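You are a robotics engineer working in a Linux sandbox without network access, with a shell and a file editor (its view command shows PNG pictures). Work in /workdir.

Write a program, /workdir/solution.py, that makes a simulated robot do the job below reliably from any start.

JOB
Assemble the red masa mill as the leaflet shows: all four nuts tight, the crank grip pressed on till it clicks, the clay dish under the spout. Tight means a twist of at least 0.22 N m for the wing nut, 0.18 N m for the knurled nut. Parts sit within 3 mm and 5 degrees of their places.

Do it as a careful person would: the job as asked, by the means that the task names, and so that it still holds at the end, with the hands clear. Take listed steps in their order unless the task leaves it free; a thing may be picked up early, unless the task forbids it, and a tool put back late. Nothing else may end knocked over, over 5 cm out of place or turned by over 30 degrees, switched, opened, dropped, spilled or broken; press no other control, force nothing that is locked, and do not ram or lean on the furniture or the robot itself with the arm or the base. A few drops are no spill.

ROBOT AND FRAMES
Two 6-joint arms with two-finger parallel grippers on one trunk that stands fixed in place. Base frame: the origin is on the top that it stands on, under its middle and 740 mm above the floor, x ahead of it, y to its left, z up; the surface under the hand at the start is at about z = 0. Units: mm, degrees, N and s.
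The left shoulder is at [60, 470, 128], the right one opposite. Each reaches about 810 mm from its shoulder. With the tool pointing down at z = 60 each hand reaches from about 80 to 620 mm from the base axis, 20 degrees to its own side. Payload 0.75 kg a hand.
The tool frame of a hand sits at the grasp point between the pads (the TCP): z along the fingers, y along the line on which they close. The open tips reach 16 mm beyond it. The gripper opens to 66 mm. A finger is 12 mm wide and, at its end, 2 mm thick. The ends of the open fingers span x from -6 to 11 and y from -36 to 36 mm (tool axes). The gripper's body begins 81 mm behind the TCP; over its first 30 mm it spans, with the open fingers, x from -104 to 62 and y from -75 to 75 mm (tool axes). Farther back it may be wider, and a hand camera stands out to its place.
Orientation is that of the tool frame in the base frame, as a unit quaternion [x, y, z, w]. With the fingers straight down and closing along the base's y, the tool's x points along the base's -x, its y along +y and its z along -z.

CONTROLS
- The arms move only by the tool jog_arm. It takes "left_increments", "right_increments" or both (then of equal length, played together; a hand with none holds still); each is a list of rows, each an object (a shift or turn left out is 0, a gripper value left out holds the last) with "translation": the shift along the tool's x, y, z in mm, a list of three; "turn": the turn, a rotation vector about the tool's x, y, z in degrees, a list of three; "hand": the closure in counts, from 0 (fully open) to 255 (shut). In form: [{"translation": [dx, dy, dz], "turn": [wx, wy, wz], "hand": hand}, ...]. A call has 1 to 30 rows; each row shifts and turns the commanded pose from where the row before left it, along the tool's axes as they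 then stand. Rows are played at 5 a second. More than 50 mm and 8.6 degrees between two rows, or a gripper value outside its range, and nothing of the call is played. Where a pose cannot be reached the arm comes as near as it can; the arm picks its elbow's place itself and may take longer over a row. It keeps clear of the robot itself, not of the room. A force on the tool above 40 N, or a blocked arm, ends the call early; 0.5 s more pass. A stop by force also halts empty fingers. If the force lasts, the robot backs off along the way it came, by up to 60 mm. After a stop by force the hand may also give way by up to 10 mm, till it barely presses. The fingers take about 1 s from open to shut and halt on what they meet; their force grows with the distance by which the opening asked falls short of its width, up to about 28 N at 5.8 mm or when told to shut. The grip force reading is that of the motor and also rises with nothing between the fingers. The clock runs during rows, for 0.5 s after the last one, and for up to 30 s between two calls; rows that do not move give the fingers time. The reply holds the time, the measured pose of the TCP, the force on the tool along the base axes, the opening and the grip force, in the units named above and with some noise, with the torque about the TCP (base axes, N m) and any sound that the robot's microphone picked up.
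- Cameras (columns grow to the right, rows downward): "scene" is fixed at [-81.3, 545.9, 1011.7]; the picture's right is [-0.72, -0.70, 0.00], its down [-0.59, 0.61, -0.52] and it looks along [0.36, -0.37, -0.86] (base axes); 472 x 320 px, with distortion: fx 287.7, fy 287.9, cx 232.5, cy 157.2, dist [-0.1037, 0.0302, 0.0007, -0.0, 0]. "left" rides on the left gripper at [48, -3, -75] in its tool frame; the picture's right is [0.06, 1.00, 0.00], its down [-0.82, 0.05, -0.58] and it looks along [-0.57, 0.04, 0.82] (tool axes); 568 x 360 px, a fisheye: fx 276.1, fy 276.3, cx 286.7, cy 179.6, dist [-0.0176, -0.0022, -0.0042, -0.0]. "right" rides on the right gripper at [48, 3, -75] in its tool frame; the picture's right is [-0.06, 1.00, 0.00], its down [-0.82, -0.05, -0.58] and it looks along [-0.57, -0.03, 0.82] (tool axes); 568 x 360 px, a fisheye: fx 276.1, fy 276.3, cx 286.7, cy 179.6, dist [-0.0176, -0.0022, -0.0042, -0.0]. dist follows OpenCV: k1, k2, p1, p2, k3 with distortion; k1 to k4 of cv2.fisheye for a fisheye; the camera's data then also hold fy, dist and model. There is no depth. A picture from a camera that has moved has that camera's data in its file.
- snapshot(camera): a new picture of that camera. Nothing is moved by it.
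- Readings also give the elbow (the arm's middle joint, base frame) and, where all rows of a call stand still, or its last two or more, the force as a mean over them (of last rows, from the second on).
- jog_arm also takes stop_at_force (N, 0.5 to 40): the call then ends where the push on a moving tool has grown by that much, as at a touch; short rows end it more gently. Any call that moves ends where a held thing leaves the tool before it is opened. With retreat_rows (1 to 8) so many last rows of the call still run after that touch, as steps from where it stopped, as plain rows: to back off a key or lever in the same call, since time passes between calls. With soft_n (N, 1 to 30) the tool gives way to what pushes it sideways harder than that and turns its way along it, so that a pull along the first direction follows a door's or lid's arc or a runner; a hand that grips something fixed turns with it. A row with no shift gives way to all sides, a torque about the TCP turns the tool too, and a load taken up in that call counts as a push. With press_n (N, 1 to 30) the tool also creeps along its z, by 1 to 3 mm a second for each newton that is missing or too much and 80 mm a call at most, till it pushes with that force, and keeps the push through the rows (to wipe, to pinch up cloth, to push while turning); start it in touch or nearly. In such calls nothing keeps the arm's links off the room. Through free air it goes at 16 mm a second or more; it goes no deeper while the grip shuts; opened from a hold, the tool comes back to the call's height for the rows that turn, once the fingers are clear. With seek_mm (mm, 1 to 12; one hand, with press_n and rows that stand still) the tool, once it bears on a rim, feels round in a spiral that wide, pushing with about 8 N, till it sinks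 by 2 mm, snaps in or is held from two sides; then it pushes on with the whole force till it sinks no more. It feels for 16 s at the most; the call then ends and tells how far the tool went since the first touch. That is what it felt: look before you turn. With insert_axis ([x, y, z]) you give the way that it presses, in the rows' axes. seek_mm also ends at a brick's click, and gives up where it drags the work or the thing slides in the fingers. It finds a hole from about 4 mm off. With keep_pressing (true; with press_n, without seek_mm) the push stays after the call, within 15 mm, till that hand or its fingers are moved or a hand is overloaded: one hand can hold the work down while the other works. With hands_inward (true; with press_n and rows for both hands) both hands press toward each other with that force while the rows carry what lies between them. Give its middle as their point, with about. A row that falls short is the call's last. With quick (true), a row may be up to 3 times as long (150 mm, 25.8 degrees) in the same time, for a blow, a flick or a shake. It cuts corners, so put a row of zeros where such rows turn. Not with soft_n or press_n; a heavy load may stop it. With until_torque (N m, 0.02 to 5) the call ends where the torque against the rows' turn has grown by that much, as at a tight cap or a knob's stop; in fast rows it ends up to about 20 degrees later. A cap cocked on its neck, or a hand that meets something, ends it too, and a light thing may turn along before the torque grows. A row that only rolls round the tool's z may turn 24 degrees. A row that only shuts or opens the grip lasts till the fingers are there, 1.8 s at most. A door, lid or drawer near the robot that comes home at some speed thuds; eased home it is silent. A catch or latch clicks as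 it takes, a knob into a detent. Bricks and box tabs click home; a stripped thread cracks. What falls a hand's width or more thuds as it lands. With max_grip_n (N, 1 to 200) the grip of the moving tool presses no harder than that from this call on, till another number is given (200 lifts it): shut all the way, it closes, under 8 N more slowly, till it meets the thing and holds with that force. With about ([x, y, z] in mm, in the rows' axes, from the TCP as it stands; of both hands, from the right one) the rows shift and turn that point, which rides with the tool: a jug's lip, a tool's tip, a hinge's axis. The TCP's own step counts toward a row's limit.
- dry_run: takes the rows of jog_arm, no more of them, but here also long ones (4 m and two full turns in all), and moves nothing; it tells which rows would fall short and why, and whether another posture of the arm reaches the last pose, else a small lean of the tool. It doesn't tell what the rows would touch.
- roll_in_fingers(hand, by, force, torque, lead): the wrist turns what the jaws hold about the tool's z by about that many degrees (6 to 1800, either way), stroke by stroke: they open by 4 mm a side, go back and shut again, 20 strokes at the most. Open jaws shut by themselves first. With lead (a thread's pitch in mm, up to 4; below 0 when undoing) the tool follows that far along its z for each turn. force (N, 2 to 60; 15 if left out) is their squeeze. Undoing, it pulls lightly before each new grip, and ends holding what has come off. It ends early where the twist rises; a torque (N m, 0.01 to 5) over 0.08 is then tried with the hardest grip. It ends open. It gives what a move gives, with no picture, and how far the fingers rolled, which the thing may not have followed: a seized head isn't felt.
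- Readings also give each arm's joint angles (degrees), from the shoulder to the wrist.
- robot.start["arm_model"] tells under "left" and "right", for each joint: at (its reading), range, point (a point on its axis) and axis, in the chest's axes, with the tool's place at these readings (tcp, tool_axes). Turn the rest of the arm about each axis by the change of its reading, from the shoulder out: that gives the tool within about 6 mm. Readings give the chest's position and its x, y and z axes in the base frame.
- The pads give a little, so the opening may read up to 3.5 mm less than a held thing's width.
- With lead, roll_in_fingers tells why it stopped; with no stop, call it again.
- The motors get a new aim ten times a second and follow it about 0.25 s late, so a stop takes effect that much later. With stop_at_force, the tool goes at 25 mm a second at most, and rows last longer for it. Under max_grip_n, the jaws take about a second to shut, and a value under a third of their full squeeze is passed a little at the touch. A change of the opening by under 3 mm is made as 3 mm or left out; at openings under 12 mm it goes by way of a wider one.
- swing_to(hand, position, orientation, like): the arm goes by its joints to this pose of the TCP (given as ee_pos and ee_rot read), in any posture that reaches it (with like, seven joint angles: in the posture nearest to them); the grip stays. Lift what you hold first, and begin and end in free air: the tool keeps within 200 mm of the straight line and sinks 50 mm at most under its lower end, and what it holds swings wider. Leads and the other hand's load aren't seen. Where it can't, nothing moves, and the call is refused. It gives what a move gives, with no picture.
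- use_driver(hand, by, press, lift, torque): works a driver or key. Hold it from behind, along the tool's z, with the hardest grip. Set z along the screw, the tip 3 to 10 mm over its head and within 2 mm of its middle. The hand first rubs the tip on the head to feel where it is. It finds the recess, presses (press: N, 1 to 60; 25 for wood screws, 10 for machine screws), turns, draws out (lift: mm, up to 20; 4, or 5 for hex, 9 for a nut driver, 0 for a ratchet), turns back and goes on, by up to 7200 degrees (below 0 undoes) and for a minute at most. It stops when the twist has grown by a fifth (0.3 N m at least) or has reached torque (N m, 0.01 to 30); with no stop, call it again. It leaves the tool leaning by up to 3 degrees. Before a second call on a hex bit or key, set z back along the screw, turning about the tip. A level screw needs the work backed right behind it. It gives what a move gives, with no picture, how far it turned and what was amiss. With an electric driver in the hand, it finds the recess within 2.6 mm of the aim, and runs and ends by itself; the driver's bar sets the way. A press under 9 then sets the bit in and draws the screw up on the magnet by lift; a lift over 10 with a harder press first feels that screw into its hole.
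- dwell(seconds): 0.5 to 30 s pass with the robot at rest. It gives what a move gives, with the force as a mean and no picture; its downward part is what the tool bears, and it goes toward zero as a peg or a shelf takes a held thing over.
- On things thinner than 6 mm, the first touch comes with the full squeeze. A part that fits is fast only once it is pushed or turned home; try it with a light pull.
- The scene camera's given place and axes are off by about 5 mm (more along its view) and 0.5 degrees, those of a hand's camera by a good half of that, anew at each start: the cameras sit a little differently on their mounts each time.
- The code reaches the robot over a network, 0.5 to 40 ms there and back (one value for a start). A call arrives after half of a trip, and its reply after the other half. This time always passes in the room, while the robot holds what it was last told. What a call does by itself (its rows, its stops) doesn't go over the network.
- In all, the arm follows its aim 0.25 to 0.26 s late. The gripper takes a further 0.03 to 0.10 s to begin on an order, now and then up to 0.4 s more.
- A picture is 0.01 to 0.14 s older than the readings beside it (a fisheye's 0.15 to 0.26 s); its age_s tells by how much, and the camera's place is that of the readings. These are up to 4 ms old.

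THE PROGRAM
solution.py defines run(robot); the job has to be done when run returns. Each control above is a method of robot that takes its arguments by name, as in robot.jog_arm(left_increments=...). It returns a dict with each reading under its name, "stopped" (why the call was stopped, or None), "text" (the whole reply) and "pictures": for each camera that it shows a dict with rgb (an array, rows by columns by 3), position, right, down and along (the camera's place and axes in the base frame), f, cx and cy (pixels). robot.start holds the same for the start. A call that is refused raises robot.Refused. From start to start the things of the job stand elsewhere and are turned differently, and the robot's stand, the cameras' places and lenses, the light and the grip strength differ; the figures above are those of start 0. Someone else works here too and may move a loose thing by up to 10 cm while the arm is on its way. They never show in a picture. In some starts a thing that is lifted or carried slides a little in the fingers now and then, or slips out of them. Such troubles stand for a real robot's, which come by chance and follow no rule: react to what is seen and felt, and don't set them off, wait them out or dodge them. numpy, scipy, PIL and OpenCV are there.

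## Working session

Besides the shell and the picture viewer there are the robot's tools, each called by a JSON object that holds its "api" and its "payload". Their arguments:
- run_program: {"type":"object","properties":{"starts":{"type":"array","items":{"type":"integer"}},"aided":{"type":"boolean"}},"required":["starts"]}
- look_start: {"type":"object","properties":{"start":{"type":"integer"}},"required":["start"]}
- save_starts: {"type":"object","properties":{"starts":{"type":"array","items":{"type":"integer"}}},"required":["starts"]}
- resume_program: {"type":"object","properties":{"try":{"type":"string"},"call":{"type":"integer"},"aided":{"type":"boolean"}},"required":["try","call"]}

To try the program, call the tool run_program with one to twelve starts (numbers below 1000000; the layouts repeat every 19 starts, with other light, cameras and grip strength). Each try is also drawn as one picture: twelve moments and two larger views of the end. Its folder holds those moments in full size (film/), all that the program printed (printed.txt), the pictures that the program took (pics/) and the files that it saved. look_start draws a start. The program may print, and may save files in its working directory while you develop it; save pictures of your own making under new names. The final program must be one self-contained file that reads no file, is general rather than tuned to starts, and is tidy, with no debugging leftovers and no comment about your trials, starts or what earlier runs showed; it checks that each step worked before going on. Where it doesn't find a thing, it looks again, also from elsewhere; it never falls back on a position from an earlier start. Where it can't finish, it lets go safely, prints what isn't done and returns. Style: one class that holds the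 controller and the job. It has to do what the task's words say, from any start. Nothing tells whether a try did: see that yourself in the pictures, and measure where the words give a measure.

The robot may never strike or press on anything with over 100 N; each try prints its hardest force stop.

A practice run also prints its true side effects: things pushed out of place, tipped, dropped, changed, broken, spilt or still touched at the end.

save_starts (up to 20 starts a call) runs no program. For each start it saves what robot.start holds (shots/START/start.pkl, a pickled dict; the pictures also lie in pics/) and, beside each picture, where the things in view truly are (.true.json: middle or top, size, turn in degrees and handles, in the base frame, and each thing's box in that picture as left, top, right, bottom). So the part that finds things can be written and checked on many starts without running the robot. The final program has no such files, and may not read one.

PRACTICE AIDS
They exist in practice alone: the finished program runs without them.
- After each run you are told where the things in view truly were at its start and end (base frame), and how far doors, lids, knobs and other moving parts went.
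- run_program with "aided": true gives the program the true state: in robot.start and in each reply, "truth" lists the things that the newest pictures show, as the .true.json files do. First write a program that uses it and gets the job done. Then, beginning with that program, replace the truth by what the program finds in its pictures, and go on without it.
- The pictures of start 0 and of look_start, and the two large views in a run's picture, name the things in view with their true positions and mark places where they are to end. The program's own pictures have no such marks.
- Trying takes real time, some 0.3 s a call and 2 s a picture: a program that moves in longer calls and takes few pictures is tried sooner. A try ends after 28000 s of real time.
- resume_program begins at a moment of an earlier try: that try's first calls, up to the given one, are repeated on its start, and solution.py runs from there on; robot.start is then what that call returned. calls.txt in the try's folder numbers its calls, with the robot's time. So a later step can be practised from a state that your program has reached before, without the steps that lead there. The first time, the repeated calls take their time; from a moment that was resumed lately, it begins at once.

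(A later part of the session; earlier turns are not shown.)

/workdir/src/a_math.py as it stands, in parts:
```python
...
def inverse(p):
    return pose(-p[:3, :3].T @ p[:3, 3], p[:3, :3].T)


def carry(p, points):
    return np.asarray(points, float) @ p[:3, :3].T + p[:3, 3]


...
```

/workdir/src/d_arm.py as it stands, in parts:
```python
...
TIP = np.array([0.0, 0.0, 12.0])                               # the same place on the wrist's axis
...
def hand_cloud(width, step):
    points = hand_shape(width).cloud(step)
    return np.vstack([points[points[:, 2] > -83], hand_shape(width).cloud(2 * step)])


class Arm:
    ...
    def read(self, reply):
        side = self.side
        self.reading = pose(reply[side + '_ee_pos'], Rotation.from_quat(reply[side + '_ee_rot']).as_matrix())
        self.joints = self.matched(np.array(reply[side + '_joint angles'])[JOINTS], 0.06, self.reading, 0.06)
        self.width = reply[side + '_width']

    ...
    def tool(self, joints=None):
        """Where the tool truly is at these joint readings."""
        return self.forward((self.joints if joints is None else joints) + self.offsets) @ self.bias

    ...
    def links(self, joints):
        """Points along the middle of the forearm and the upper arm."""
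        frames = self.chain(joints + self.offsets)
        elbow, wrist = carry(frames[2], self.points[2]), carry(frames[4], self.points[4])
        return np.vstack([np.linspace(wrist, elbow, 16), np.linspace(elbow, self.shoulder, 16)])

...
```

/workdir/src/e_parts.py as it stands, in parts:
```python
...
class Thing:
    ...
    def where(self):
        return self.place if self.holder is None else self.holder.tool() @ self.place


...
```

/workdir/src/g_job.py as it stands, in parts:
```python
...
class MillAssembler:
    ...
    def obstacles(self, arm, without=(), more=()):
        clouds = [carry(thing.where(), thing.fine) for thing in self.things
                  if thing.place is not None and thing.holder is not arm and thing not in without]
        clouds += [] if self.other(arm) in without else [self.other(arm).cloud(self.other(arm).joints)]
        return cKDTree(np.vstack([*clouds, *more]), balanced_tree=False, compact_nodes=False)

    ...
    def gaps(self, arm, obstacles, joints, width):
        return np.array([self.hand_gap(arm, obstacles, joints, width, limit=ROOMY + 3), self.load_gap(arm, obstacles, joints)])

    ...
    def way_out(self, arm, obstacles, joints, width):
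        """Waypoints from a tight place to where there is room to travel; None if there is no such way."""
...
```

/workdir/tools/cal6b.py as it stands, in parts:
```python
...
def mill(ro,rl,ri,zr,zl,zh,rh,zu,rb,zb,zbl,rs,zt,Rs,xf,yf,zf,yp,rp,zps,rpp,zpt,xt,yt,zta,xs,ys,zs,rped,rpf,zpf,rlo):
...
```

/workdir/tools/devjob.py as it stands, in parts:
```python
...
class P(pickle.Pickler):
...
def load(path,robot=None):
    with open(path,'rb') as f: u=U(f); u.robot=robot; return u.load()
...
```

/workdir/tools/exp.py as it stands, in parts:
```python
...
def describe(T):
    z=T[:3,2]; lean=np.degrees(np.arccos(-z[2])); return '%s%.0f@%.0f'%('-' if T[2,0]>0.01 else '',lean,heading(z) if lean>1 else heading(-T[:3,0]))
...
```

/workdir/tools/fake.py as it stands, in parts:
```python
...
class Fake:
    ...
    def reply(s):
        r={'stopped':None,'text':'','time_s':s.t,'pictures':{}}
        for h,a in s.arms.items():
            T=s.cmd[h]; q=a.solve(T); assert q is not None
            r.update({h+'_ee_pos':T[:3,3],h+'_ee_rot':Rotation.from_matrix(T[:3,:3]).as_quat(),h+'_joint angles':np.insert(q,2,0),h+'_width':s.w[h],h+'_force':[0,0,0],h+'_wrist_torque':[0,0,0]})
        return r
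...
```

View /workdir/runs/064_start105/film.png

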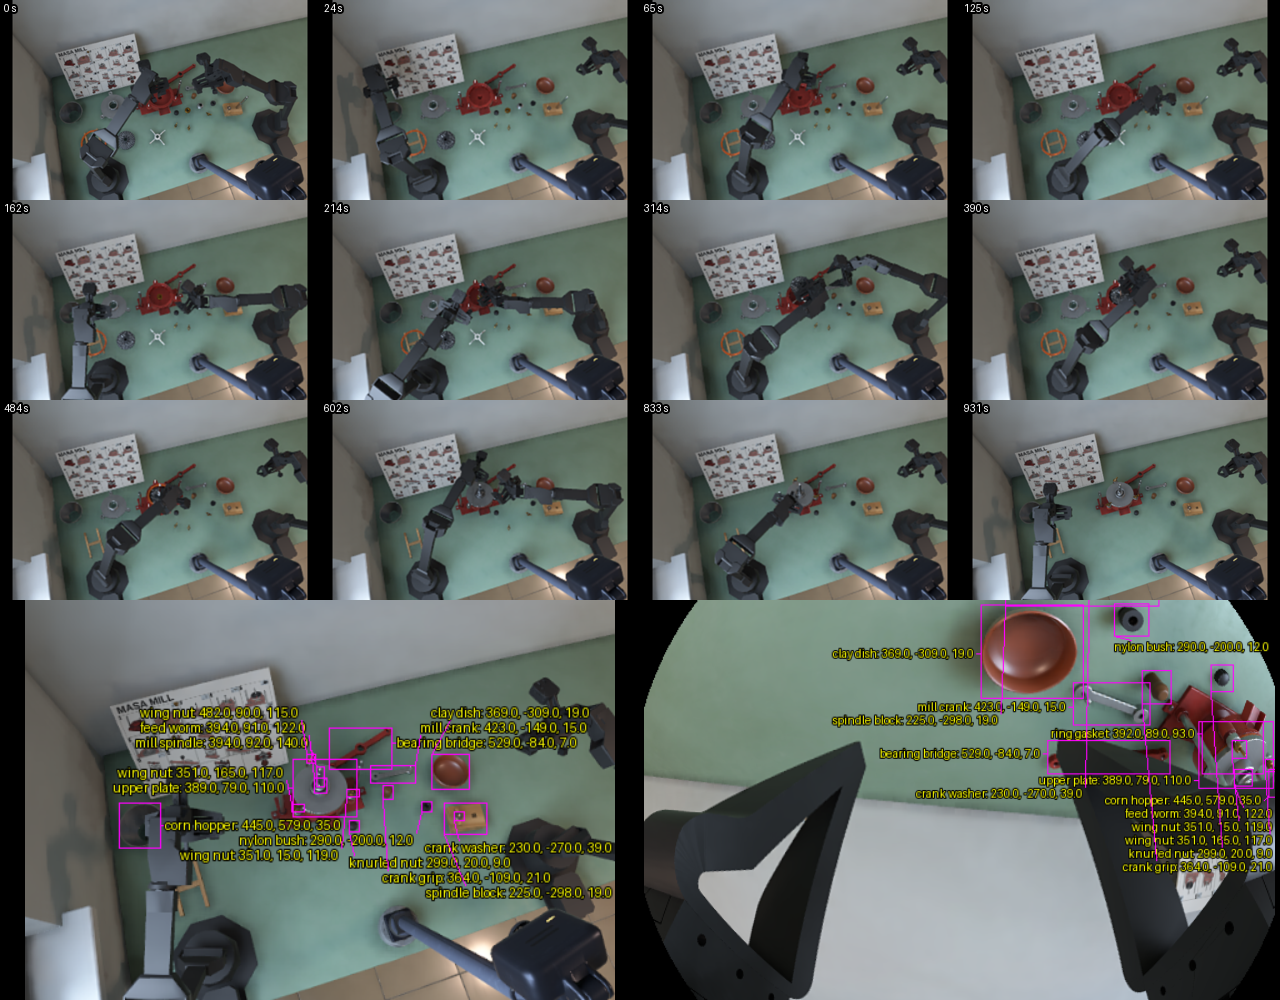

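```bash
cd /workdir; cat > /tmp/q.py <<'EOF'
exec(open('/workdir/tools/exp.py').read())
class R: pass
for ck in ('12','13','14'):
    s=load(f'/workdir/runs/064_start105/ck_{ck}.pkl'); a=s.left; M=inverse(s.mill.place)
    print(ck,a.joints,a.aim,a.width,carry(M@a.tool(),TIP),describe(a.tool()),(M@a.tool())[:3,1],s.reply['left_force'],s.reply['left_wrist_torque'],a.sag)
    if ck=='13':
        ob=s.obstacles(a); print('gap',s.gaps(a,ob,a.joints,a.width)); out=s.way_out(a,ob,a.joints,a.width)
        for j in out[:6]: print('  ',j,carry(M@a.tool(j),TIP))
        cloud=hand_cloud(round(a.width),3); P=carry(a.tool(),cloud)
        for t in s.things:
            if t.place is not None:
                d,i=cKDTree(carry(t.place,t.fine)).query(P)
                if d.min()<15: print(t.name,d.min().round(1),cloud[d.argmin()],carry(M,P[d.argmin()]))
mv=pickle.load(open('/workdir/runs/064_start105/moves.pkl','rb'))
for m in mv:
    if m[0]>453: print(m[0],m[1],carry(M@a.tool(m[8]),TIP),m[8],m[11])
EOF
python /tmp/q.py; grep -n "\[47[0-9] \|\[48[0-9] " runs/064_start105/log.txt | cut -c1-420 | head -8; ls runs/064_start105/film
```

```text
12 [ 36.63  45.96  36.01  12.93  96.19 -64.31] [ 36.48  45.27  35.56  13.05  96.29 -64.28] 41.6 [ 86.93   1.18 127.77] 12@-109 [ 0.97 -0.24 -0.02] [-5.8, 3.9, -2.8] [-0.05, -0.1, 0.03] [-0.04 -0.32  0.25 -0.09 -0.13  0.11]
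13 [  50.67    2.48  107.59  -16.38   60.87 -121.81] [  50.64    1.21  107.43  -16.5    60.75 -121.75] 66.0 [-46.44 102.93 122.63] -20@-0 [-0.03 -1.   -0.01] [2.6, -2.9, -2.2] [0.1, 0.18, 0.05] [-0.   -0.29  0.24 -0.08 -0.12  0.09]
gap [ 0.44 40.  ]
   [  50.92    1.89  107.18  -16.24   61.89 -121.91] [-48.45 103.   128.28]
   [  51.17    1.33  106.74  -16.12   62.92 -121.99] [-50.46 103.01 133.93]
   [  51.43    0.78  106.28  -16.     63.95 -122.08] [-52.48 103.03 139.58]
mill 4.8 [-0.7 33.  16. ] [-46.8   69.96 118.36]
upper plate 14.4 [-0.7 33.  16. ] [-46.8   69.96 118.36]
wing nut 0.8 [-1.66 36.06 13.38] [-48.68  66.94 120.49]
14 [  52.73    0.8   105.99  -17.5    64.63 -119.81] [  52.73   -0.43  105.77  -17.7    64.69 -119.69] 65.7 [-55.06 100.03 142.24] -21@2 [-0.02 -1.   -0.02] [1.8, -1.8, 1.0] [0.09, 0.08, 0.02] [ 0.02 -0.27  0.21 -0.08 -0.04  0.15]
455 left [-53.    78.21 138.49] [ 51.9    2.2  104.68 -13.07  60.25  49.78] [3.2, -3.7, 0.2]
457 left [-42.94  74.71 116.38] [ 50.58   4.82 105.8  -12.53  55.78  49.29] [-0.1, -0.8, 0.9]
530 left [-54.87 101.17 141.5 ] [  52.57    0.87  105.99  -17.39   64.79 -120.01] [0.7, 0.4, -2.8]
537 left [-87.36 310.11 277.58] [ 14.75 -30.63 108.81   1.59  84.36   0.77] [2.2, -0.6, 0.2]
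438:[471 858s] jog_arm stopped in row 10 (left hand): the held thing left the tool; the commanded pose is now the measured one {"left joints allow a turn about the tool's z of": [40.0, -300.0]} left joints allow a turn about the tool's z of: [40.0, -300.0]|stopped in row 10 (left hand): the held thing left the tool; the commanded pose is now the measured one
439:[472 858s] swing_to None {} 
440:[473 860s] stroke 18 T 0.18 by 212 q6 -163 w 16.5 [19.4 -9.9  6.2]
441:[475 868s] jog_arm stopped in row 4 (left hand): the torque grew by the amount asked; the commanded pose is now the measured one {"left joints allow a turn about the tool's z of": [40.0, -310.0]} left joints allow a turn about the tool's z of: [40.0, -310.0]|stopped in row 4 (left hand): the torque grew by the amount asked; the commanded pose is now the measured one
442:[476 869s] swing_to None {} 
443:[483 877s] stroke 18 T 0.19 by 44 q6 -162 w 18.5 [14.  -1.2 12.8]
444:[485 880s] jog_arm stopped in row 3 (left hand): the torque grew by the amount asked; the commanded pose is now the measured one {"left joints allow a turn about the tool's z of": [50.0, -290.0]} left joints allow a turn about the tool's z of: [50.0, -290.0]|stopped in row 3 (left hand): the torque grew by the amount asked; the commanded pose is now the measured one
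445:[486 881s] swing_to None {} 
00_0s.png
01_24s.png
02_65s.png
03_125s.png
04_162s.png
05_214s.png
06_314s.png
07_390s.png
08_484s.png
09_602s.png
10_833s.png
11_931s.png
```

```bash
cd /workdir; sed -n 1,187p src/d_arm.py
```

```text
# ----------------------------------------------------------------------------------------------
# One arm: its joints, its errors, its hand and the room that it takes.
# ----------------------------------------------------------------------------------------------

JOINTS = [0, 1, 3, 4, 5, 6]
SAG = np.array([0, 2.8, 1.3, 3.0, 1.8, 0])                     # degrees by which a joint sags for each metre of lever
PLAY = np.array([0.12, 0.32, 0.42, 0.08, 0.2, 0.13])           # degrees by which friction holds an unloaded joint back
STIFFNESS = np.array([2.9, 3.6, 6.0, 1.5, 2.5, 0.28])          # N m for each degree that a joint lags
OPEN = 66.0
PINCH = pose((4.3, 0, 12))                                     # where the fingertips hold, in the tool frame
TIP = np.array([0.0, 0.0, 12.0])                               # the same place on the wrist's axis


def cross(a, b):
    (ax, ay, az), (bx, by, bz) = a.tolist(), b.tolist()
    return np.array([ay * bz - az * by, az * bx - ax * bz, ax * by - ay * bx])


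def angle_about(axis, a, b):
    return np.degrees(np.arctan2(axis @ cross(a, b), a @ b - (a @ axis) * (b @ axis)))


def finger_edges(width):
    """The edges of the two fingers that stand out in the hand's own picture."""
    shape = Shape()
    for side in (1, -1):
        inner, outer = (np.array(corners) * (1, side, 1) + (0, side * width / 2, 0) for corners in (
            [(8.3, 0, 16), (-0.7, -0.1, 16), (-23.2, 6.25, -45.8)], [(9.4, 2.5, 14.9), (17.5, 20.3, -25.8)]))
        shape.path(*inner).path(*outer)
    return shape


def finger_covers(width):
    """For each finger, a polygon that hides what the finger hides from the hand's own camera."""
    corners = np.array([(9.2, 0, 16), (-0.7, 0, 16), (-27, 7.3, -56), (10, 5, -80), (25, 90, -85), (31, 90, -42),
                        (22, 27, -34), (17.5, 20.3, -25.8), (9.2, 2, 16), (9.2, 0, 16)])
    polygon = np.vstack([np.linspace(a, b, 6) for a, b in zip(corners, corners[1:])])
    return [polygon * (1, side, 1) + (0, side * width / 2, 0) for side in (1, -1)]


def loft(*sections):
    """Corners of rectangles (z, least x, most x, least y, most y)."""
    return np.array([(x, y, z) for z, *span in sections for x in span[:2] for y in span[2:]], float)


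FINGER = loft((16, -0.7, 9.3, 0, 2), (-26, -16, 21, 4.2, 19), (-50, -25, 28, 6.5, 27), (-81, -20, 20, 9, 27))
PALM = [loft((-81, -18, 20, -75, 75), (-104, -22, 22, -75, 75)),
        loft((-104, -28, 26, -34, 34), (-235, -32, 32, -34, 34)),
        loft((-78, 36, 60, -12, 12), (-104, 20, 62, -14, 14)),
        loft((-96, -105, -103, -23, 23), (-120, -113, -25, -23, 23), (-145, -70, -25, -23, 23))]


@functools.lru_cache(maxsize=None)
def hand_shape(width):
    shape = Shape()
    for corners in [FINGER * (1, side, 1) + (0, side * width / 2, 0) for side in (1, -1)] + PALM:
        shape.solid(corners)
    return shape


@functools.lru_cache(maxsize=None)
def hand_cloud(width, step):
    points = hand_shape(width).cloud(step)
    return np.vstack([points[points[:, 2] > -83], hand_shape(width).cloud(2 * step)])


class Arm:
    """Kinematics from the robot's arm model, with the joint and camera errors found so far."""

    def __init__(self, side, start):
        model, chest = start['arm_model'][side], np.round(start['chest position'])
        self.side = side
        self.zero = np.array(model['at'])[JOINTS]
        self.limits = np.array(model['range'])[JOINTS]
        self.limits[[0, 2], 1] = 76, 150    # beyond these the robot refuses, to keep the arm off its own body
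        self.points = np.array(model['point'])[JOINTS] + chest
        self.axes = unit(np.array(model['axis'])[JOINTS])
        along = self.axes[5] * np.sign(self.axes[5] @ model['tool_axes'][2])
        across = unit(np.cross(along, model['tool_axes'][0]))
        self.rest = pose(model['tcp'] + chest, np.transpose([np.cross(across, along), across, along]))
        self.shoulder = self.points[1]
        self.offsets, self.bias = np.zeros(6), np.eye(4)
        self.read(start)
        self.aim, self.sag, self.load = self.joints, np.zeros(6), None
        self.given_mount = inverse(self.rest) @ camera_pose(start['pictures'][side])
        self.mount = self.given_mount

    def read(self, reply):
        side = self.side
        self.reading = pose(reply[side + '_ee_pos'], Rotation.from_quat(reply[side + '_ee_rot']).as_matrix())
        self.joints = self.matched(np.array(reply[side + '_joint angles'])[JOINTS], 0.06, self.reading, 0.06)
        self.width = reply[side + '_width']

    def matched(self, joints, joint_error, reading, turn_error):
        """The joints that agree best with both their own rough readings and that of the tool."""
        tool = self.forward(joints)
        moves = adjoint(inverse(tool)) @ self.twists(joints)
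        weight = np.linalg.inv(spread(0.1, 0.1, 0.1, turn_error, turn_error, turn_error))
        return joints + np.linalg.solve(moves.T @ weight @ moves + np.eye(6) / joint_error ** 2,
                                        moves.T @ weight @ to_twist(inverse(tool) @ reading))

    def chain(self, joints):
        frames = [np.eye(4)]
        for point, axis, angle in zip(self.points, self.axes, (joints - self.zero) * DEG):
            turn = rotation(axis * angle)
            frames.append(frames[-1] @ pose(point - turn @ point, turn))
        return frames

    def forward(self, joints):
        return self.chain(joints)[-1] @ self.rest

    def twists(self, joints):
        """Columns: the twist of the tool in the base frame for a degree of each joint."""
        columns = []
        for frame, point, axis in zip(self.chain(joints), self.points, self.axes):
            axis = frame[:3, :3] @ axis
            columns.append([*cross(carry(frame, point), axis), *axis])
        return np.transpose(columns) * DEG

    def solve(self, target):
        """The joints for a tool pose, with the elbow up; None where the wrist is out of reach."""
        axes, upper, fore = self.axes, self.points[2] - self.shoulder, self.points[4] - self.points[2]
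        wrist = carry(target @ inverse(self.rest), self.points[4]) - self.shoulder
        bend = (wrist @ wrist - upper @ upper - fore @ fore) / (2 * np.linalg.norm(upper) * np.linalg.norm(fore))
        if abs(bend) >= 1:
            return None
        turns = np.zeros(6)
        turns[2] = np.degrees(np.arccos(bend)) - angle_about(axes[2], upper, fore)
        turns[0] = angle_about(axes[0], upper + fore, wrist)
        waist, elbow = rotation(axes[0] * turns[0] * DEG), rotation(axes[2] * turns[2] * DEG)
        turns[1] = angle_about(axes[1], upper + elbow @ fore, waist.T @ wrist)
        hand = (waist @ rotation(axes[1] * turns[1] * DEG) @ elbow).T @ target[:3, :3]
        pitch = np.degrees(np.arccos(np.clip(unit(fore) @ hand[:, 2], -1, 1)))
        turns[4] = pitch - angle_about(axes[4], fore, self.rest[:3, 2])
        pitched = rotation(axes[4] * turns[4] * DEG) @ self.rest[:3, :3]
        turns[3] = angle_about(axes[3], pitched[:, 2], hand[:, 2])
        turns[5] = angle_about(axes[5], self.rest[:3, 0], self.rest[:3, :3] @ pitched.T
                               @ rotation(-axes[3] * turns[3] * DEG) @ hand[:, 0])
        return wrap(self.zero + turns)

    def tool(self, joints=None):
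        """Where the tool truly is at these joint readings."""
        return self.forward((self.joints if joints is None else joints) + self.offsets) @ self.bias

    def joints_for(self, tool, margin=2.0):
        """The joint readings at which the tool is truly at this pose; None unless well within reach."""
        joints = self.solve(tool @ inverse(self.bias))
        if joints is None:
            return None
        joints = joints - self.offsets
        inside = (joints > self.limits[:, 0] + margin) & (joints < self.limits[:, 1] - margin)
        return joints if inside.all() and joints[2] > 18 + margin and joints[4] > 10 + margin else None

    def levers(self, joints, points):
        """Rows: how far a degree of each joint moves a point."""
        twists = self.twists(joints).T
        return twists[:, :3] + np.cross(twists[:, 3:], points)

    def lags(self, joints):
        """By how many degrees each joint sags, and by how many friction holds it back."""
        tool = self.forward(joints)
        wrist = carry(tool @ inverse(self.rest), self.points[4])
        levers = self.levers(joints, [wrist] * 3 + [tool[:3, 3]] * 3)[:, 2] / DEG / 1000
        return SAG * levers + self.sag, PLAY + (0, 1.6, 0, 0, 0, 0) * abs(levers)

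    def idle_aim(self):
        """The aim under which the arm stays where it is, with no push from its motors either way."""
        return self.joints + self.lags(self.joints)[0]

    def lead_for(self, force, point):
        """By how much the aims have to lead the joints to push with a force at a point."""
        return self.levers(self.joints, point) @ force / DEG / 1000 / STIFFNESS

    def links(self, joints):
        """Points along the middle of the forearm and the upper arm."""
        frames = self.chain(joints + self.offsets)
        elbow, wrist = carry(frames[2], self.points[2]), carry(frames[4], self.points[4])
        return np.vstack([np.linspace(wrist, elbow, 16), np.linspace(elbow, self.shoulder, 16)])

    def cloud(self, joints):
        """Points on and around the whole arm."""
        ball = unit(list(itertools.product((-1, 0, 1), repeat=3)))
        links = np.vstack([self.links(joints), np.linspace(self.shoulder, self.shoulder * (1, 1, 0), 6)])
        hand = carry(self.tool(joints), hand_cloud(round(self.width), 10))
        return np.vstack([(hand[:, None] + 14 * ball[::2]).reshape(-1, 3), (links[:, None] + 50 * ball).reshape(-1, 3)])
```

```bash
cd /workdir; cat > /tmp/q.py <<'EOF'
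exec(open('/workdir/tools/exp.py').read())
def near(s,a,j,w,lim=14):
    M=inverse(s.mill.place); cloud=hand_cloud(round(w),3); P=np.vstack([carry(a.tool(j),cloud)]); out=[]
    for t in s.things:
        if t.place is not None:
            T=cKDTree(carry(t.where(),t.fine)); d,i=T.query(P)
            if d.min()<lim: out.append('%s %.1f hand%s at%s'%(t.name,d.min(),cloud[d.argmin()].round(),carry(M,P[d.argmin()]).round()))
            d,i=T.query(a.links(j))
            if d.min()<55: out.append('%s link %d %.0f'%(t.name,d.argmin(),d.min()))
    return out
for run,ck,lo,hi in (('101','09',340,366),('104','04',112,127)):
    s=load(f'/workdir/runs/064_start{run}/ck_{ck}.pkl'); M=inverse(s.mill.place)
    mv=pickle.load(open(f'/workdir/runs/064_start{run}/moves.pkl','rb'))
    for m in mv:
        if lo<=m[0]<=hi:
            a=s.left if m[1]=='left' else s.right
            print(m[0],m[1],'from',m[2].round(1),carry(M@a.tool(m[2]),TIP).round(1),'to',m[8].round(1),carry(M@a.tool(m[8]),TIP).round(1),describe(a.tool(m[8])),m[11]); 
            if m[1]=='right': print('      ',near(s,a,m[8],20))
EOF
python /tmp/q.py; grep -E "^\[(34[5-9]|35[0-9]|36[0-4]) " runs/064_start101/log.txt | cut -c1-220;  grep -E "^\[(11[5-9]|12[0-6]) " runs/064_start104/log.txt | cut -c1-220
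```

```text
340 right from [ 47.8  48.   44.7  25.3  48.7 144.4] [ 85.2  -2.7 121.3] to [ 47.8  48.1  44.4  25.5  48.4 144.3] [ 86.2  -1.4 123.7] -46@75 [-0.1, -0.9, -1.4]
       ['mill 8.3 hand[ -1. -10.  16.] at[ 77.   4. 121.]', 'wing nut 0.8 hand[  9. -10.  14.] at[ 79.   9. 128.]']
341 right from [ 47.8  48.1  44.4  25.5  48.4 144.3] [ 86.2  -1.4 123.7] to [ 47.6  48.4  44.5  26.2  48.  143.5] [ 87.1  -0.7 120.9] -46@75 [-0.8, -2.5, 5.5]
       ['mill 6.7 hand[ -1. -10.  16.] at[ 78.   4. 118.]', 'upper plate 13.5 hand[-1. 10. 16.] at[ 97.  -1. 117.]', 'wing nut 0.3 hand[  9. -12.  16.] at[ 78.  11. 125.]']
342 right from [ 47.6  48.4  44.5  26.2  48.  143.5] [ 87.1  -0.7 120.9] to [ 47.9  48.7  43.7  25.6  48.6 144.1] [ 85.1   1.1 120.9] -46@75 [3.2, 3.7, 9.7]
       ['mill 7.8 hand[-1. 10. 16.] at[ 95.   1. 118.]', 'upper plate 13.5 hand[-1. 12. 16.] at[ 97.   0. 118.]', 'wing nut 0.8 hand[  9. -10.  14.] at[ 77.  11. 126.]']
343 right from [ 47.9  48.7  43.7  25.6  48.6 144.1] [ 85.1   1.1 120.9] to [ 47.8  48.6  44.3  26.6  47.9 143.2] [ 85.5   1.6 120.8] -46@76 [2.8, 2.3, 12.2]
       ['mill 8.1 hand[-1. 10. 16.] at[ 96.   1. 117.]', 'upper plate 13.4 hand[-1. 12. 16.] at[ 98.   1. 117.]', 'wing nut 0.9 hand[  9. -10.  14.] at[ 78.  12. 126.]']
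344 right from [ 47.8  48.6  44.3  26.6  47.9 143.2] [ 85.5   1.6 120.8] to [ 47.5  48.4  44.5  25.9  48.6 143.5] [ 87.5  -3.2 119.4] -45@75 [4.3, 4.0, 5.7]
       ['mill 5.3 hand[ -1. -10.  16.] at[ 78.   2. 116.]', 'upper plate 12.0 hand[-1. 10. 16.] at[ 98.  -4. 116.]', 'wing nut 0.8 hand[  9. -12.  16.] at[ 78.   9. 123.]']
345 right from [ 47.5  48.4  44.5  25.9  48.6 143.5] [ 87.5  -3.2 119.4] to [ 47.5  48.7  44.5  25.7  48.2 143.5] [ 88.3  -3.  115.6] -45@75 [-2.9, -6.1, 6.3]
       ['mill 4.6 hand[ -1. -10.  16.] at[ 79.   2. 112.]', 'upper plate 8.3 hand[-1. 10. 16.] at[ 99.  -3. 112.]', 'wing nut 0.3 hand[ 10. -10.  13.] at[ 80.   7. 122.]']
346 right from [ 47.5  48.7  44.5  25.7  48.2 143.5] [ 88.3  -3.  115.6] to [ 47.5  48.7  44.5  25.7  48.2 143.5] [ 88.3  -3.  115.6] -45@75 [-1.5, -6.3, 8.1]
       ['mill 4.6 hand[ -1. -10.  16.] at[ 79.   2. 112.]', 'upper plate 8.3 hand[-1. 10. 16.] at[ 99.  -3. 112.]', 'wing nut 0.3 hand[ 10. -10.  13.] at[ 80.   7. 122.]']
366 right from [ 45.9  39.5  59.3  28.6  42.5 151.6] [ 83.6 -35.9 128.8] to [ 45.9  39.3  57.1  27.3  45.1 153.6] [ 83.  -36.  140.8] -46@73 [-0.3, 0.4, -1.9]
       ['mill 13.6 hand[-21. -54. -96.] at[  4. -99. 211.]']
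112 right from [ 69.   33.5  67.7 -48.7  42.4  72.9] [ -1.4   0.2 165.8] to [ 69.   33.7  67.8 -49.8  41.7  73.8] [ -0.5   2.1 165.5] 55@29 [-1.4, -1.5, 18.1]
       ['spindle 1.9 hand[  3. -10.  15.] at[  5.  -6. 161.]']
113 right from [ 69.   33.7  67.8 -49.8  41.7  73.8] [ -0.5   2.1 165.5] to [ 68.7  34.6  69.  -48.   41.8  74.1] [ -1.4  -2.8 142.9] 52@28 [-1.2, -3.9, -0.1]
       ['spindle 1.6 hand[ 6. 10. 15.] at[ -7.   6. 136.]']
114 right from [ 68.7  34.6  69.  -48.   41.8  74.1] [ -1.4  -2.8 142.9] to [ 68.8  34.7  68.7 -48.1  42.1  74.1] [ -2.   -2.3 144.1] 52@28 [-1.5, -5.1, -2.8]
       ['spindle 2.3 hand[ 6. 10. 15.] at[ -7.   7. 138.]']
115 right from [ 68.8  34.7  68.7 -48.1  42.1  74.1] [ -2.   -2.3 144.1] to [ 68.9  35.1  69.6 -51.8  40.4  77. ] [  0.7   0.9 142.4] 54@29 [0.7, 0.2, 14.0]
       ['spindle 2.4 hand[  9. -10.  16.] at[  3.  -9. 133.]']
117 right from [ 69.   36.9  70.4 -51.1  40.4  77.1] [ -2.9  -1.1 114.1] to [ 70.5  35.5  74.1 -50.4  41.9  78.2] [-21.9 -11.2 101.3] 49@26 [2.7, 5.2, -0.2]
       ['mill 12.2 hand[ 22. -33. -38.] at[-53. -64. 118.]', 'wiper 12.4 hand[  9. -10.  16.] at[-20. -22.  92.]']
126 right from [ 64.6  19.4  76.  -31.7  55.7  55.1] [-11.2 -97.2 204.3] to [ 65.2  19.3  76.9 -31.1  56.6  55.1] [-19.2 -99.3 196.9] 39@21 [2.1, 4.6, 0.1]
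       ['mill 7.9 hand[ -2. -13.  13.] at[ -12. -110.  198.]']
127 right from [ 65.2  19.3  76.9 -31.1  56.6  55.1] [-19.2 -99.3 196.9] to [ 15.1 -29.5 109.4   0.8  81.1   5.3] [ -77.7 -489.1  272.1] 18@17 [2.7, 1.1, 2.0]
       []
[345 615s]   lower 4.7 [-2.  -0.6 11.5 -0.4 -0.2 -0. ] -> [-2.2 -1.4  7.7 -0.4  0.  -0.2] [-2.9 -6.1  6.3]
[345 615s]   rub -2 12.9 -> 7.7 trim [-0.4  0.5  0. ]
[345 615s] #  gate 11.7 moves 13 13>13 13>8 [-2.2 -1.4  7.7 -0.4  0.  -0.2]
[346 616s]   lower 4.0 [-2.2 -1.4  7.7 -0.4  0.  -0.2] -> [-2.2 -1.4  7.7 -0.4  0.  -0.2] [-1.5 -6.3  8.1]
[346 616s] #  down 4  [-2.2 -1.4  7.7 -0.4  0.  -0.2] [-1.5, -6.3, 8.1]
[348 620s] jog_arm stopped in row 7 (right hand): the force on the tool passed its limit at 54 N (the readings are from after the stop); the commanded pose is now the measured one {"right joints allow a turn about the to
[349 621s] swing_to None {'stops so far': '1, the hardest at 54 N'} stops so far: 1, the hardest at 54 N
[349 621s] #  RECOVER {'put_back': False} [(63.2, None), (20.5, None)]
[350 622s] swing_to None {'stops so far': '1, the hardest at 54 N'} stops so far: 1, the hardest at 54 N
[352 624s] swing_to None {'stops so far': '1, the hardest at 54 N'} stops so far: 1, the hardest at 54 N
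[354 626s] jog_arm stopped in row 3 (right hand): the force on the tool passed its limit at 59 N (the readings are from after the stop); the commanded pose is now the measured one {"right joints allow a turn about the to
[355 626s] swing_to None {'stops so far': '2, the hardest at 59 N'} stops so far: 2, the hardest at 59 N
[355 626s] #  RECOVER {'put_back': True} [(66.0, None), (30.4, None)]
[356 627s] swing_to None {'stops so far': '2, the hardest at 59 N'} stops so far: 2, the hardest at 59 N
[358 629s] swing_to None {'stops so far': '2, the hardest at 59 N'} stops so far: 2, the hardest at 59 N
[360 631s] jog_arm stopped in row 3 (right hand): the force on the tool passed its limit at 59 N (the readings are from after the stop); the commanded pose is now the measured one {"right joints allow a turn about the to
[361 632s] swing_to None {'stops so far': '3, the hardest at 59 N'} stops so far: 3, the hardest at 59 N
[361 632s] #  RECOVER {'put_back': False} [(66.0, None), (40.6, None)]
[362 632s] swing_to None {'stops so far': '3, the hardest at 59 N'} stops so far: 3, the hardest at 59 N
[364 634s] swing_to None {'stops so far': '3, the hardest at 59 N'} stops so far: 3, the hardest at 59 N
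[115 239s]   lower -2.0 [-0.2  5.6  2.6  1.8 -0.3 -0.6] -> [ 0.9 -1.5  0.9 -0.2 -0.  -0.1] [ 0.7  0.2 14. ]
[115 239s] #  down -2  [ 0.9 -1.5  0.9 -0.2 -0.  -0.1] [0.7, 0.2, 14.0]
[119 241s] fit 118 l mill OK sup 0.53 n 346 sur 0.6 d [ 0.  -0.6 -0.5  0.1  0.1 -0.1] dist 326
[119 241s] fit 119 r mill OK sup 0.49 n 651 sur 3.1 d [-1.7 -0.8  1.7 -0.1 -0.2 -0.1] dist 169
[119 241s] #  ratings [62 62 51 43]
[119 241s] fit 118 l spindle OK sup 0.60 n 193 sur 0.6 d [-0.1  0.1 -0.1  0.2 -1.  -1.4] dist 289
[119 241s] fit 119 r spindle OK sup 0.56 n 199 sur 1.5 d [ 0.7  0.2  0.5  0.1  0.7 -1. ] dist 141
[119 241s] #  inspect [ 0.5  0.1  0.6  0.3 -0.1 -2.1] []
[119 241s] # ck 03 call 119 cpu 64 real 306
[119 241s] # wiper [210. 171.] l 11.7 35@-158 -> 35@-20 drop 24.0 
[120 247s] jog_arm stopped in row 13 (right hand): the force on the tool passed its limit at 44 N (the readings are from after the stop); the commanded pose is now the measured one {"right joints allow a turn about the t
[121 248s] swing_to None {'stops so far': '1, the hardest at 44 N'} stops so far: 1, the hardest at 44 N
[121 248s] #  RECOVER {'put_back': False} [(66.0, None), (16.4, None)]
[122 248s] swing_to None {'stops so far': '1, the hardest at 44 N'} stops so far: 1, the hardest at 44 N
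[124 250s] swing_to None {'stops so far': '1, the hardest at 44 N'} stops so far: 1, the hardest at 44 N
[126 252s] # wiper [210. 171.] l 13.7 35@-158 -> 35@-20 drop 24.0 
```

```bash
cd /workdir; cat > /tmp/q.py <<'EOF'
import pickle,numpy as np,glob
np.set_printoptions(precision=2,suppress=True,linewidth=220)
for run,lo,hi in (('104',86,127),('101',325,372)):
    for m in pickle.load(open(f'/workdir/runs/064_start{run}/moves.pkl','rb')):
        if lo<=m[0]<=hi and m[1]=='right': print(m[0],'F' if m[9] else 'c','sag',m[4][:5],'want',(m[5]-m[2])[:3],'short',(m[5]-m[8])[:5],'lead',(m[7]-m[8])[1:3],m[11])
for f in sorted(glob.glob('/workdir/runs/064*/moves.pkl')):
    mv=pickle.load(open(f,'rb'))
    for side in ('left','right'):
        S=np.array([m[4] for m in mv if m[1]==side]); print(f[14:27],side[0],'med',np.median(S,0)[:5],'min',S.min(0)[:5],'max',S.max(0)[:5])
EOF
python /tmp/q.py
```

```text
90 F sag [ 0.05  0.02 -0.05  0.09  0.06] want [0.22 0.13 1.79] short [0.01 0.48 0.6  0.99 0.26] lead [0.21 0.59] [1.1, 4.2, 13.1]
91 F sag [0.05 0.14 0.1  0.34 0.13] want [0.46 0.87 0.17] short [-0.17  0.87  0.13  0.52 -0.02] lead [0.71 0.27] [-1.1, -2.1, 10.3]
92 F sag [0.01 0.36 0.13 0.47 0.12] want [0.   0.98 0.07] short [-0.1   0.94  0.08  0.22 -0.01] lead [1.01 0.26] [-0.9, -1.7, 11.2]
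93 F sag [0.01 0.59 0.15 0.52 0.12] want [-0.04  0.99  0.06] short [-0.09  0.96 -0.06  0.55  0.2 ] lead [1.26 0.13] [-1.0, 2.5, 13.6]
94 F sag [-0.01  0.83  0.14  0.66  0.17] want [0.04 0.96 0.08] short [-0.12  0.93  0.06  0.3   0.11] lead [1.47 0.24] [-2.4, -2.1, 12.4]
95 F sag [-0.01  1.07  0.16  0.74  0.19] want [-0.02  0.99  0.07] short [-0.11  0.92  0.06  0.33  0.15] lead [1.69 0.25] [-3.0, -3.4, 15.4]
96 F sag [-0.04  1.3   0.17  0.82  0.23] want [0.01 0.98 0.07] short [-0.07  0.96  0.12 -0.02  0.05] lead [1.96 0.33] [-3.3, -3.9, 14.8]
99 F sag [-0.04  1.54  0.2   0.81  0.24] want [-1.6  -0.48 -0.86] short [ 0.09  0.16  0.18  0.13 -0.04] lead [-0.87 -0.42] [-1.3, -1.0, 6.3]
100 F sag [-0.02  1.57  0.24  0.85  0.23] want [0.19 0.27 0.03] short [ 0.2   0.23  0.12 -0.28  0.13] lead [ 1.51 -0.12] [-2.3, -5.4, 10.5]
101 F sag [0.03 1.63 0.24 0.78 0.23] want [0.15 0.25 0.02] short [0.02 0.2  0.04 0.32 0.  ] lead [1.54 0.1 ] [0.4, -1.0, 12.8]
102 F sag [0.03 1.68 0.24 0.86 0.24] want [0.13 0.25 0.03] short [-0.08  0.2   0.02  0.4  -0.14] lead [1.58 0.3 ] [-2.1, -3.2, 14.0]
103 F sag [0.01 1.73 0.25 0.96 0.2 ] want [0.05 0.26 0.01] short [-0.    0.19  0.11  0.02 -0.1 ] lead [1.63 0.39] [-1.4, -2.5, 14.3]
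104 F sag [0.01 1.78 0.28 0.96 0.2 ] want [0.04 0.26 0.01] short [-0.03  0.19  0.08  0.14 -0.08] lead [1.67 0.4 ] [-1.3, -3.9, 14.4]
105 F sag [0.01 1.83 0.3  1.   0.18] want [0.03 0.24 0.02] short [ 0.01  0.26 -0.01  0.02  0.08] lead [1.79 0.32] [-1.5, -2.8, 15.9]
106 c sag [0.01 1.89 0.29 1.   0.18] want [-0.4   0.37  1.73] short [0.18 0.3  1.15 0.51 0.53] lead [1.89 1.49] [0.7, 2.8, 22.5]
107 c sag [0.01 1.89 0.29 1.   0.18] want [ 0.18 -0.09  0.15] short [ 0.09  0.14  0.23 -0.03  0.52] lead [ 1.14 -0.06] [-0.1, -1.8, 12.5]
108 c sag [0.01 1.89 0.29 1.   0.18] want [0.09 0.53 1.24] short [0.04 0.43 0.87 0.22 0.4 ] lead [2.03 1.2 ] [0.6, 0.5, 19.4]
109 c sag [0.01 1.89 0.29 1.   0.18] want [ 0.05 -0.14  0.45] short [-0.11  0.31  0.12 -0.27  0.  ] lead [ 1.31 -0.17] [-2.0, -5.3, 11.0]
110 c sag [0.01 1.89 0.29 1.   0.18] want [-0.12  0.88  0.54] short [-0.14  0.57  0.5   0.42 -0.07] lead [2.17 0.84] [-1.7, -0.2, 17.3]
111 c sag [0.01 1.89 0.29 1.   0.18] want [-0.23  0.09  0.2 ] short [-0.2   0.06  0.59 -0.39 -0.32] lead [1.06 0.3 ] [-1.3, -5.2, 11.2]
112 c sag [0.01 1.89 0.29 1.   0.18] want [-0.12  0.54  0.9 ] short [-0.14  0.35  0.75  0.03 -0.09] lead [1.95 1.09] [-1.4, -1.5, 18.1]
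113 c sag [0.01 1.89 0.29 1.   0.18] want [-0.29 -0.12  0.69] short [ 0.04 -1.07 -0.46 -1.25  0.07] lead [-0.06 -0.75] [-1.2, -3.9, -0.1]
114 c sag [0.01 1.89 0.29 1.   0.18] want [ 0.2 -0.6 -0.4] short [ 0.06 -0.64 -0.15 -1.69 -0.46] lead [-1.31 -0.65] [-1.5, -5.1, -2.8]
115 c sag [0.01 1.89 0.29 1.   0.18] want [0.06 0.22 1.59] short [-0.02 -0.17  0.77 -0.27 -0.39] lead [1.43 1.1 ] [0.7, 0.2, 14.0]
117 F sag [0.01 1.89 0.29 1.   0.18] want [ 1.42 -3.84  3.86] short [-0.09 -2.39  0.18 -1.23 -0.5 ] lead [-3.02  0.52] [2.7, 5.2, -0.2]
126 F sag [-0.01  1.64  0.34  0.75  0.06] want [ 0.68 -1.35  0.31] short [ 0.08 -1.22 -0.6  -0.55  0.31] lead [-1.88 -0.23] [2.1, 4.6, 0.1]
127 F sag [0.01 1.39 0.19 0.75 0.13] want [-49.79 -50.23  32.28] short [ 0.3  -1.45 -0.16 -0.85 -0.05] lead [-1.22  0.07] [2.7, 1.1, 2.0]
325 F sag [ 0.11 -0.01  0.06  0.33 -0.06] want [-0.   -2.99 -0.55] short [ 0.   -0.39 -0.3  -1.25  0.13] lead [-2.55 -0.96] [-0.4, -0.9, -2.1]
327 F sag [ 0.11 -0.1  -0.01  0.08 -0.03] want [ -9.04  21.8  -63.62] short [-0.08  0.18  0.01  0.21  0.04] lead [-0.28 -0.81] [-3.4, -4.6, -1.7]
331 F sag [ 0.11 -0.06 -0.01  0.13 -0.01] want [-0.18  0.34  2.01] short [-0.02  0.11 -0.74 -0.28  0.55] lead [-0.3  -0.71] [1.2, 1.1, 2.4]
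332 F sag [ 0.11 -0.03 -0.19  0.06  0.12] want [-0.02 -0.19 -0.02] short [-0.04  0.17 -0.29 -0.24  0.31] lead [-2.66 -1.15] [5.5, 6.1, 0.0]
335 F sag [ 0.1   0.01 -0.19 -0.    0.2 ] want [-0.13  0.13  0.  ] short [ 0.07  0.3  -0.89 -0.61  0.66] lead [-0.05 -1.88] [-2.0, -2.2, -0.2]
336 F sag [ 0.12  0.09 -0.19 -0.15  0.2 ] want [ 0.01 -0.05 -0.02] short [ 0.03 -0.07 -0.02  0.22  0.26] lead [-1.38 -1.02] [1.0, 1.2, -0.9]
337 F sag [ 0.12  0.09 -0.2  -0.1   0.26] want [ 0.09 -0.11  0.01] short [ 0.09 -0.08  0.01 -0.15 -0.38] lead [-2.79 -0.91] [-1.1, 0.6, -2.2]
338 F sag [ 0.14  0.07 -0.2  -0.13  0.17] want [ 0.05 -0.05 -0.03] short [ 0.02 -0.03  0.41  0.02 -0.23] lead [-2.76 -0.59] [0.2, -0.7, -1.1]
339 F sag [ 0.15  0.06 -0.09 -0.13  0.11] want [-0.    0.14  0.02] short [-0.02  0.17 -0.61  0.02  0.17] lead [-0.13 -1.06] [-4.0, -3.7, -0.4]
340 F sag [ 0.15  0.1  -0.09 -0.13  0.15] want [ 0.03 -0.09 -0.04] short [ 0.03 -0.12  0.2  -0.17 -0.08] lead [-2.2  -0.71] [-0.1, -0.9, -1.4]
341 c sag [ 0.15  0.1  -0.04 -0.13  0.13] want [-0.08  0.86  0.17] short [ 0.06  0.51  0.11 -0.46  0.36] lead [0.26 0.1 ] [-0.8, -2.5, 5.5]
342 c sag [ 0.15  0.1  -0.04 -0.13  0.13] want [ 0.06  0.45 -0.4 ] short [-0.23  0.15  0.36 -0.07  0.26] lead [-0.75  0.57] [3.2, 3.7, 9.7]
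343 c sag [ 0.15  0.1  -0.04 -0.13  0.13] want [-0.23  0.21  0.88] short [-0.1   0.35  0.28 -0.81  0.46] lead [0.09 0.27] [2.8, 2.3, 12.2]
344 c sag [ 0.15  0.1  -0.04 -0.13  0.13] want [-0.21  0.08  0.16] short [ 0.1   0.26  0.01 -0.15  0.14] lead [-0.64  0.21] [4.3, 4.0, 5.7]
345 c sag [ 0.15  0.1  -0.04 -0.13  0.13] want [0.2  0.52 0.13] short [0.17 0.21 0.06 0.1  0.1 ] lead [-0.05  0.04] [-2.9, -6.1, 6.3]
346 c sag [ 0.15  0.1  -0.04 -0.13  0.13] want [0.17 0.22 0.17] short [ 0.17  0.22  0.17  0.15 -0.  ] lead [-0.03  0.15] [-1.5, -6.3, 8.1]
366 F sag [ 0.15  0.1  -0.04 -0.13  0.13] want [-0.   -0.6  -2.36] short [-0.   -0.4  -0.19 -0.18  0.02] lead [-2.97 -1.04] [-0.3, 0.4, -1.9]
369 F sag [ 0.15 -0.   -0.09 -0.18  0.14] want [-31.18 -69.89  51.79] short [-0.23 -0.08  0.02 -0.13  0.03] lead [-1.24 -0.03] [2.2, 0.8, 0.8]
064_start101/ l med [ 0.02 -0.1  -0.02 -0.    0.05] min [-0.28 -0.92 -0.44 -0.33 -0.37] max [0.26 0.42 0.45 0.38 0.42]
064_start101/ r med [ 0.01 -0.05 -0.11  0.03  0.11] min [-0.16 -0.7  -1.2  -0.24 -0.29] max [0.35 0.39 0.28 0.33 0.84]
064_start102/ l med [ 0.03 -0.15  0.02 -0.02 -0.01] min [-0.17 -1.43 -0.5  -0.46 -0.41] max [0.16 0.27 0.68 0.24 0.41]
064_start102/ r med [ 0.02 -0.3  -0.04  0.   -0.01] min [-0.47 -0.79 -0.77 -0.32 -0.26] max [0.23 0.   0.27 0.24 0.27]
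064_start104/ l med [ 0.   -0.03 -0.06 -0.07  0.04] min [-0.54 -0.95 -0.61 -0.35 -0.37] max [0.18 0.6  0.48 0.09 0.48]
064_start104/ r med [-0.01 -0.21  0.11  0.1  -0.01] min [-0.21 -1.   -0.29 -0.2  -0.69] max [0.47 1.89 0.44 1.   0.24]
064_start105/ l med [-0.03 -0.22 -0.02 -0.09 -0.02] min [-0.21 -1.12 -0.29 -0.71 -0.4 ] max [0.13 0.3  0.48 0.2  0.32]
064_start105/ r med [ 0.   -0.11 -0.07 -0.04  0.08] min [-0.17 -0.46 -0.16 -0.2  -0.06] max [0.17 0.09 0.14 0.13 0.17]
064_start106/ l med [-0.   -0.13 -0.06 -0.03  0.04] min [-0.21 -1.07 -0.46 -0.41 -0.35] max [0.27 0.22 0.53 0.54 0.48]
064_start106/ r med [-0.04 -0.15 -0.27 -0.15  0.18] min [-0.3  -0.45 -0.93 -0.89 -0.21] max [0.3  0.12 0.21 0.15 0.84]
064_start112/ l med [-0.06 -0.11 -0.05 -0.   -0.04] min [-0.29 -0.94 -0.72 -0.54 -0.37] max [0.12 0.29 0.38 0.37 0.48]
064_start112/ r med [ 0.03  0.03 -0.11  0.02 -0.09] min [-0.17 -0.37 -0.41 -0.24 -0.48] max [0.43 0.48 0.28 0.52 0.23]
064_start95/m l med [ 0.02 -0.11 -0.16  0.01  0.09] min [-0.18 -0.95 -0.52 -0.44 -0.23] max [0.34 0.29 0.34 0.17 0.58]
064_start95/m r med [ 0.04 -0.17  0.09 -0.06 -0.1 ] min [-0.19 -0.64 -0.31 -0.52 -0.43] max [0.37 0.17 0.48 0.19 0.22]
064_start97/m l med [ 0.01 -0.3   0.21 -0.06 -0.02] min [-0.13 -1.43 -0.33 -0.5  -0.51] max [0.45 0.16 0.83 0.17 0.31]
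064_start97/m r med [-0.01 -0.1  -0.12  0.02  0.1 ] min [-0.19 -0.68 -0.59 -0.43 -0.43] max [0.25 0.14 0.22 0.25 0.56]
064_start98/m l med [-0.03 -0.04 -0.01  0.08 -0.11] min [-0.23 -1.02 -0.44 -0.32 -0.52] max [0.13 0.22 0.44 0.49 0.32]
064_start98/m r med [ 0.06 -0.06 -0.03  0.   -0.06] min [-0.33 -0.44 -0.5  -0.21 -0.31] max [0.2  0.23 0.25 0.66 0.23]
064_start99/m l med [-0.   -0.07 -0.14 -0.07  0.05] min [-0.27 -0.91 -0.88 -0.42 -0.27] max [0.18 0.24 0.4  0.12 0.44]
064_start99/m r med [-0.09 -0.08 -0.34  0.02  0.21] min [-0.23 -0.53 -1.33 -0.52 -0.27] max [0.33 0.61 0.2  0.28 0.97]
```

```bash
cd /workdir; cat > /tmp/q.py <<'EOF'
exec(open('/workdir/tools/exp.py').read())
s=load('/workdir/runs/064_start101/ck_09.pkl'); M=inverse(s.mill.place)
mv=pickle.load(open('/workdir/runs/064_start101/moves.pkl','rb'))
L=[m for m in mv if m[1]=='left' and m[0]<347][-1]; R=[m for m in mv if m[1]=='right' and m[0]<347][-1]
l,r=s.left,s.right; print('left now',l.joints,'then',L[8],L[0],carry(M@l.tool(L[8]),TIP),describe(l.tool(L[8])))
l.joints=L[8]; r.joints=R[8]
ob=s.obstacles(r); out=s.way_out(r,ob,r.joints,20.5)
LH=cKDTree(carry(l.tool(),hand_cloud(63,3)))
for j in [r.joints]+out:
    cloud=hand_cloud(20,3); P=carry(r.tool(j),cloud); d=LH.query(P)[0]
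    o=[]
    for t in s.things:
        if t.place is not None:
            dd=cKDTree(carry(t.where(),t.fine)).query(P)[0]
            if dd.min()<25: o.append('%s %.0f %s'%(t.name,dd.min(),cloud[dd.argmin()].round()))
    print(j.round(1),carry(M@r.tool(j),TIP).round(),s.gaps(r,ob,j,20.5)[0].round(1),'left hand %.0f'%d.min(),o)
EOF
python /tmp/q.py; grep -n "6[12][0-9]\.[0-9] s" runs/064_start101/calls.txt | tr '\n' ';'; ls runs/064_start101/pics | awk -F_ '$1>350 && $1<420' | grep png | tr '\n' ' '; grep -E "^\[(348|354|360) " runs/064_start101/log.txt | cut -c220-700
```

```text
left now [ 33.32  -1.73  95.29  21.39  57.92 -40.53] then [ 33.12  -2.25  96.58  20.85  57.36 -40.72] 328 [  5.15  81.35 235.77] 35@-65
[ 47.5  48.7  44.5  25.7  48.2 143.5] [ 88.  -3. 116.] 0.8 left hand 108 ['mill 5 [ -1. -10.  16.]', 'gasket 20 [ -2. -13.  13.]', 'upper plate 8 [-1. 10. 16.]', 'wing nut 0 [ 10. -10.  13.]']
[ 47.3  47.4  46.3  26.   48.  143. ] [ 87.  -7. 120.] 1.2 left hand 110 ['mill 6 [ -1. -10.  16.]', 'gasket 24 [ -1. -10.  16.]', 'upper plate 12 [-1. 10. 16.]', 'wing nut 1 [ 3. 11.  5.]']
[ 47.1  46.1  47.9  26.3  47.8 142.6] [ 86. -11. 124.] 1.5 left hand 113 ['mill 10 [ -1. -10.  16.]', 'upper plate 17 [ -1. -10.  16.]', 'wing nut 1 [ 3. 11. 11.]']
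[ 46.9  44.8  49.4  26.5  47.7 142.2] [ 85. -15. 128.] 1.5 left hand 115 ['mill 12 [ -22.  -60. -102.]', 'upper plate 21 [ -1. -10.  16.]', 'wing nut 2 [ 3. 10. 15.]']
[ 46.7  43.6  50.8  26.8  47.6 141.8] [ 84. -19. 132.] 11.6 left hand 118 ['mill 8 [ -22.  -60. -102.]', 'wing nut 6 [-1. 10. 16.]']
[ 46.5  42.5  52.1  27.   47.5 141.5] [ 83. -24. 137.] 8.5 left hand 122 ['mill 5 [ -22.  -60. -102.]', 'wing nut 11 [-1. 10. 16.]']
[ 46.3  41.3  53.4  27.2  47.5 141.1] [ 82. -28. 141.] 6.1 left hand 125 ['mill 6 [-21. -60. -96.]', 'wing nut 17 [-1. 10. 16.]']
[ 46.   40.2  54.6  27.4  47.6 140.8] [ 81. -32. 145.] 7.6 left hand 128 ['mill 7 [-20. -60. -90.]', 'wing nut 23 [-1. 10. 16.]']
[ 45.8  39.1  55.7  27.6  47.6 140.5] [ 80. -36. 149.] 8.2 left hand 131 ['mill 8 [-18. -57. -84.]']
[ 45.6  38.1  56.8  27.8  47.7 140.2] [ 78. -40. 154.] 9.8 left hand 134 ['mill 9 [-18. -58. -81.]']
[ 45.4  37.   57.8  27.9  47.8 139.9] [ 77. -44. 158.] 13.2 left hand 136 ['mill 12 [-18. -58. -81.]']
[ 45.1  36.   58.8  28.1  48.  139.7] [ 76. -48. 162.] 17.6 left hand 139 ['mill 17 [-18. -58. -81.]']
344:344 613.8 s jog_arm;345:345 614.9 s jog_arm;346:346 615.9 s jog_arm;347:347 618.1 s jog_arm;348:348 620.1 s jog_arm;349:349 620.8 s swing_to;350:350 621.6 s swing_to;351:351 622.8 s jog_arm;352:352 623.6 s swing_to;353:353 624.5 s jog_arm;354:354 625.7 s jog_arm;355:355 626.5 s swing_to;356:356 627.2 s swing_to;357:357 628.0 s jog_arm;358:358 628.7 s swing_to;359:359 629.7 s jog_arm;905:905 1614.4 s jog_arm;906:906 1615.5 s jog_arm;907:907 1621.5 s jog_arm;908:908 1622.4 s jog_arm;909:909 1623.6 s jog_arm;910:910 1625.4 s jog_arm;911:911 1626.6 s jog_arm;912:912 1626.6 s snapshot;913:913 1626.7 s snapshot;353_left.png 354_right.png 360_right.png 366_right.png 369_right.png 370_left.png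 374_right.png 375_left.png 409_left.png 410_right.png 414_left.png ool's z of": [30.0, -310.0], 'stops so far': '1, the hardest at 54 N'} right joints allow a turn about the tool's z of: [30.0, -310.0]|stops so far: 1, the hardest at 54 N|stopped in row 7 (right hand): the force on the tool passed its limit at 54 N (the readings are from after the stop); the commanded pose is now the measured one
ool's z of": [20.0, -320.0], 'stops so far': '2, the hardest at 59 N'} right joints allow a turn about the tool's z of: [20.0, -320.0]|stops so far: 2, the hardest at 59 N|stopped in row 3 (right hand): the force on the tool passed its limit at 59 N (the readings are from after the stop); the commanded pose is now the measured one
ool's z of": [20.0, -320.0], 'stops so far': '3, the hardest at 59 N'} right joints allow a turn about the tool's z of: [20.0, -320.0]|stops so far: 3, the hardest at 59 N|stopped in row 3 (right hand): the force on the tool passed its limit at 59 N (the readings are from after the stop); the commanded pose is now the measured one
```

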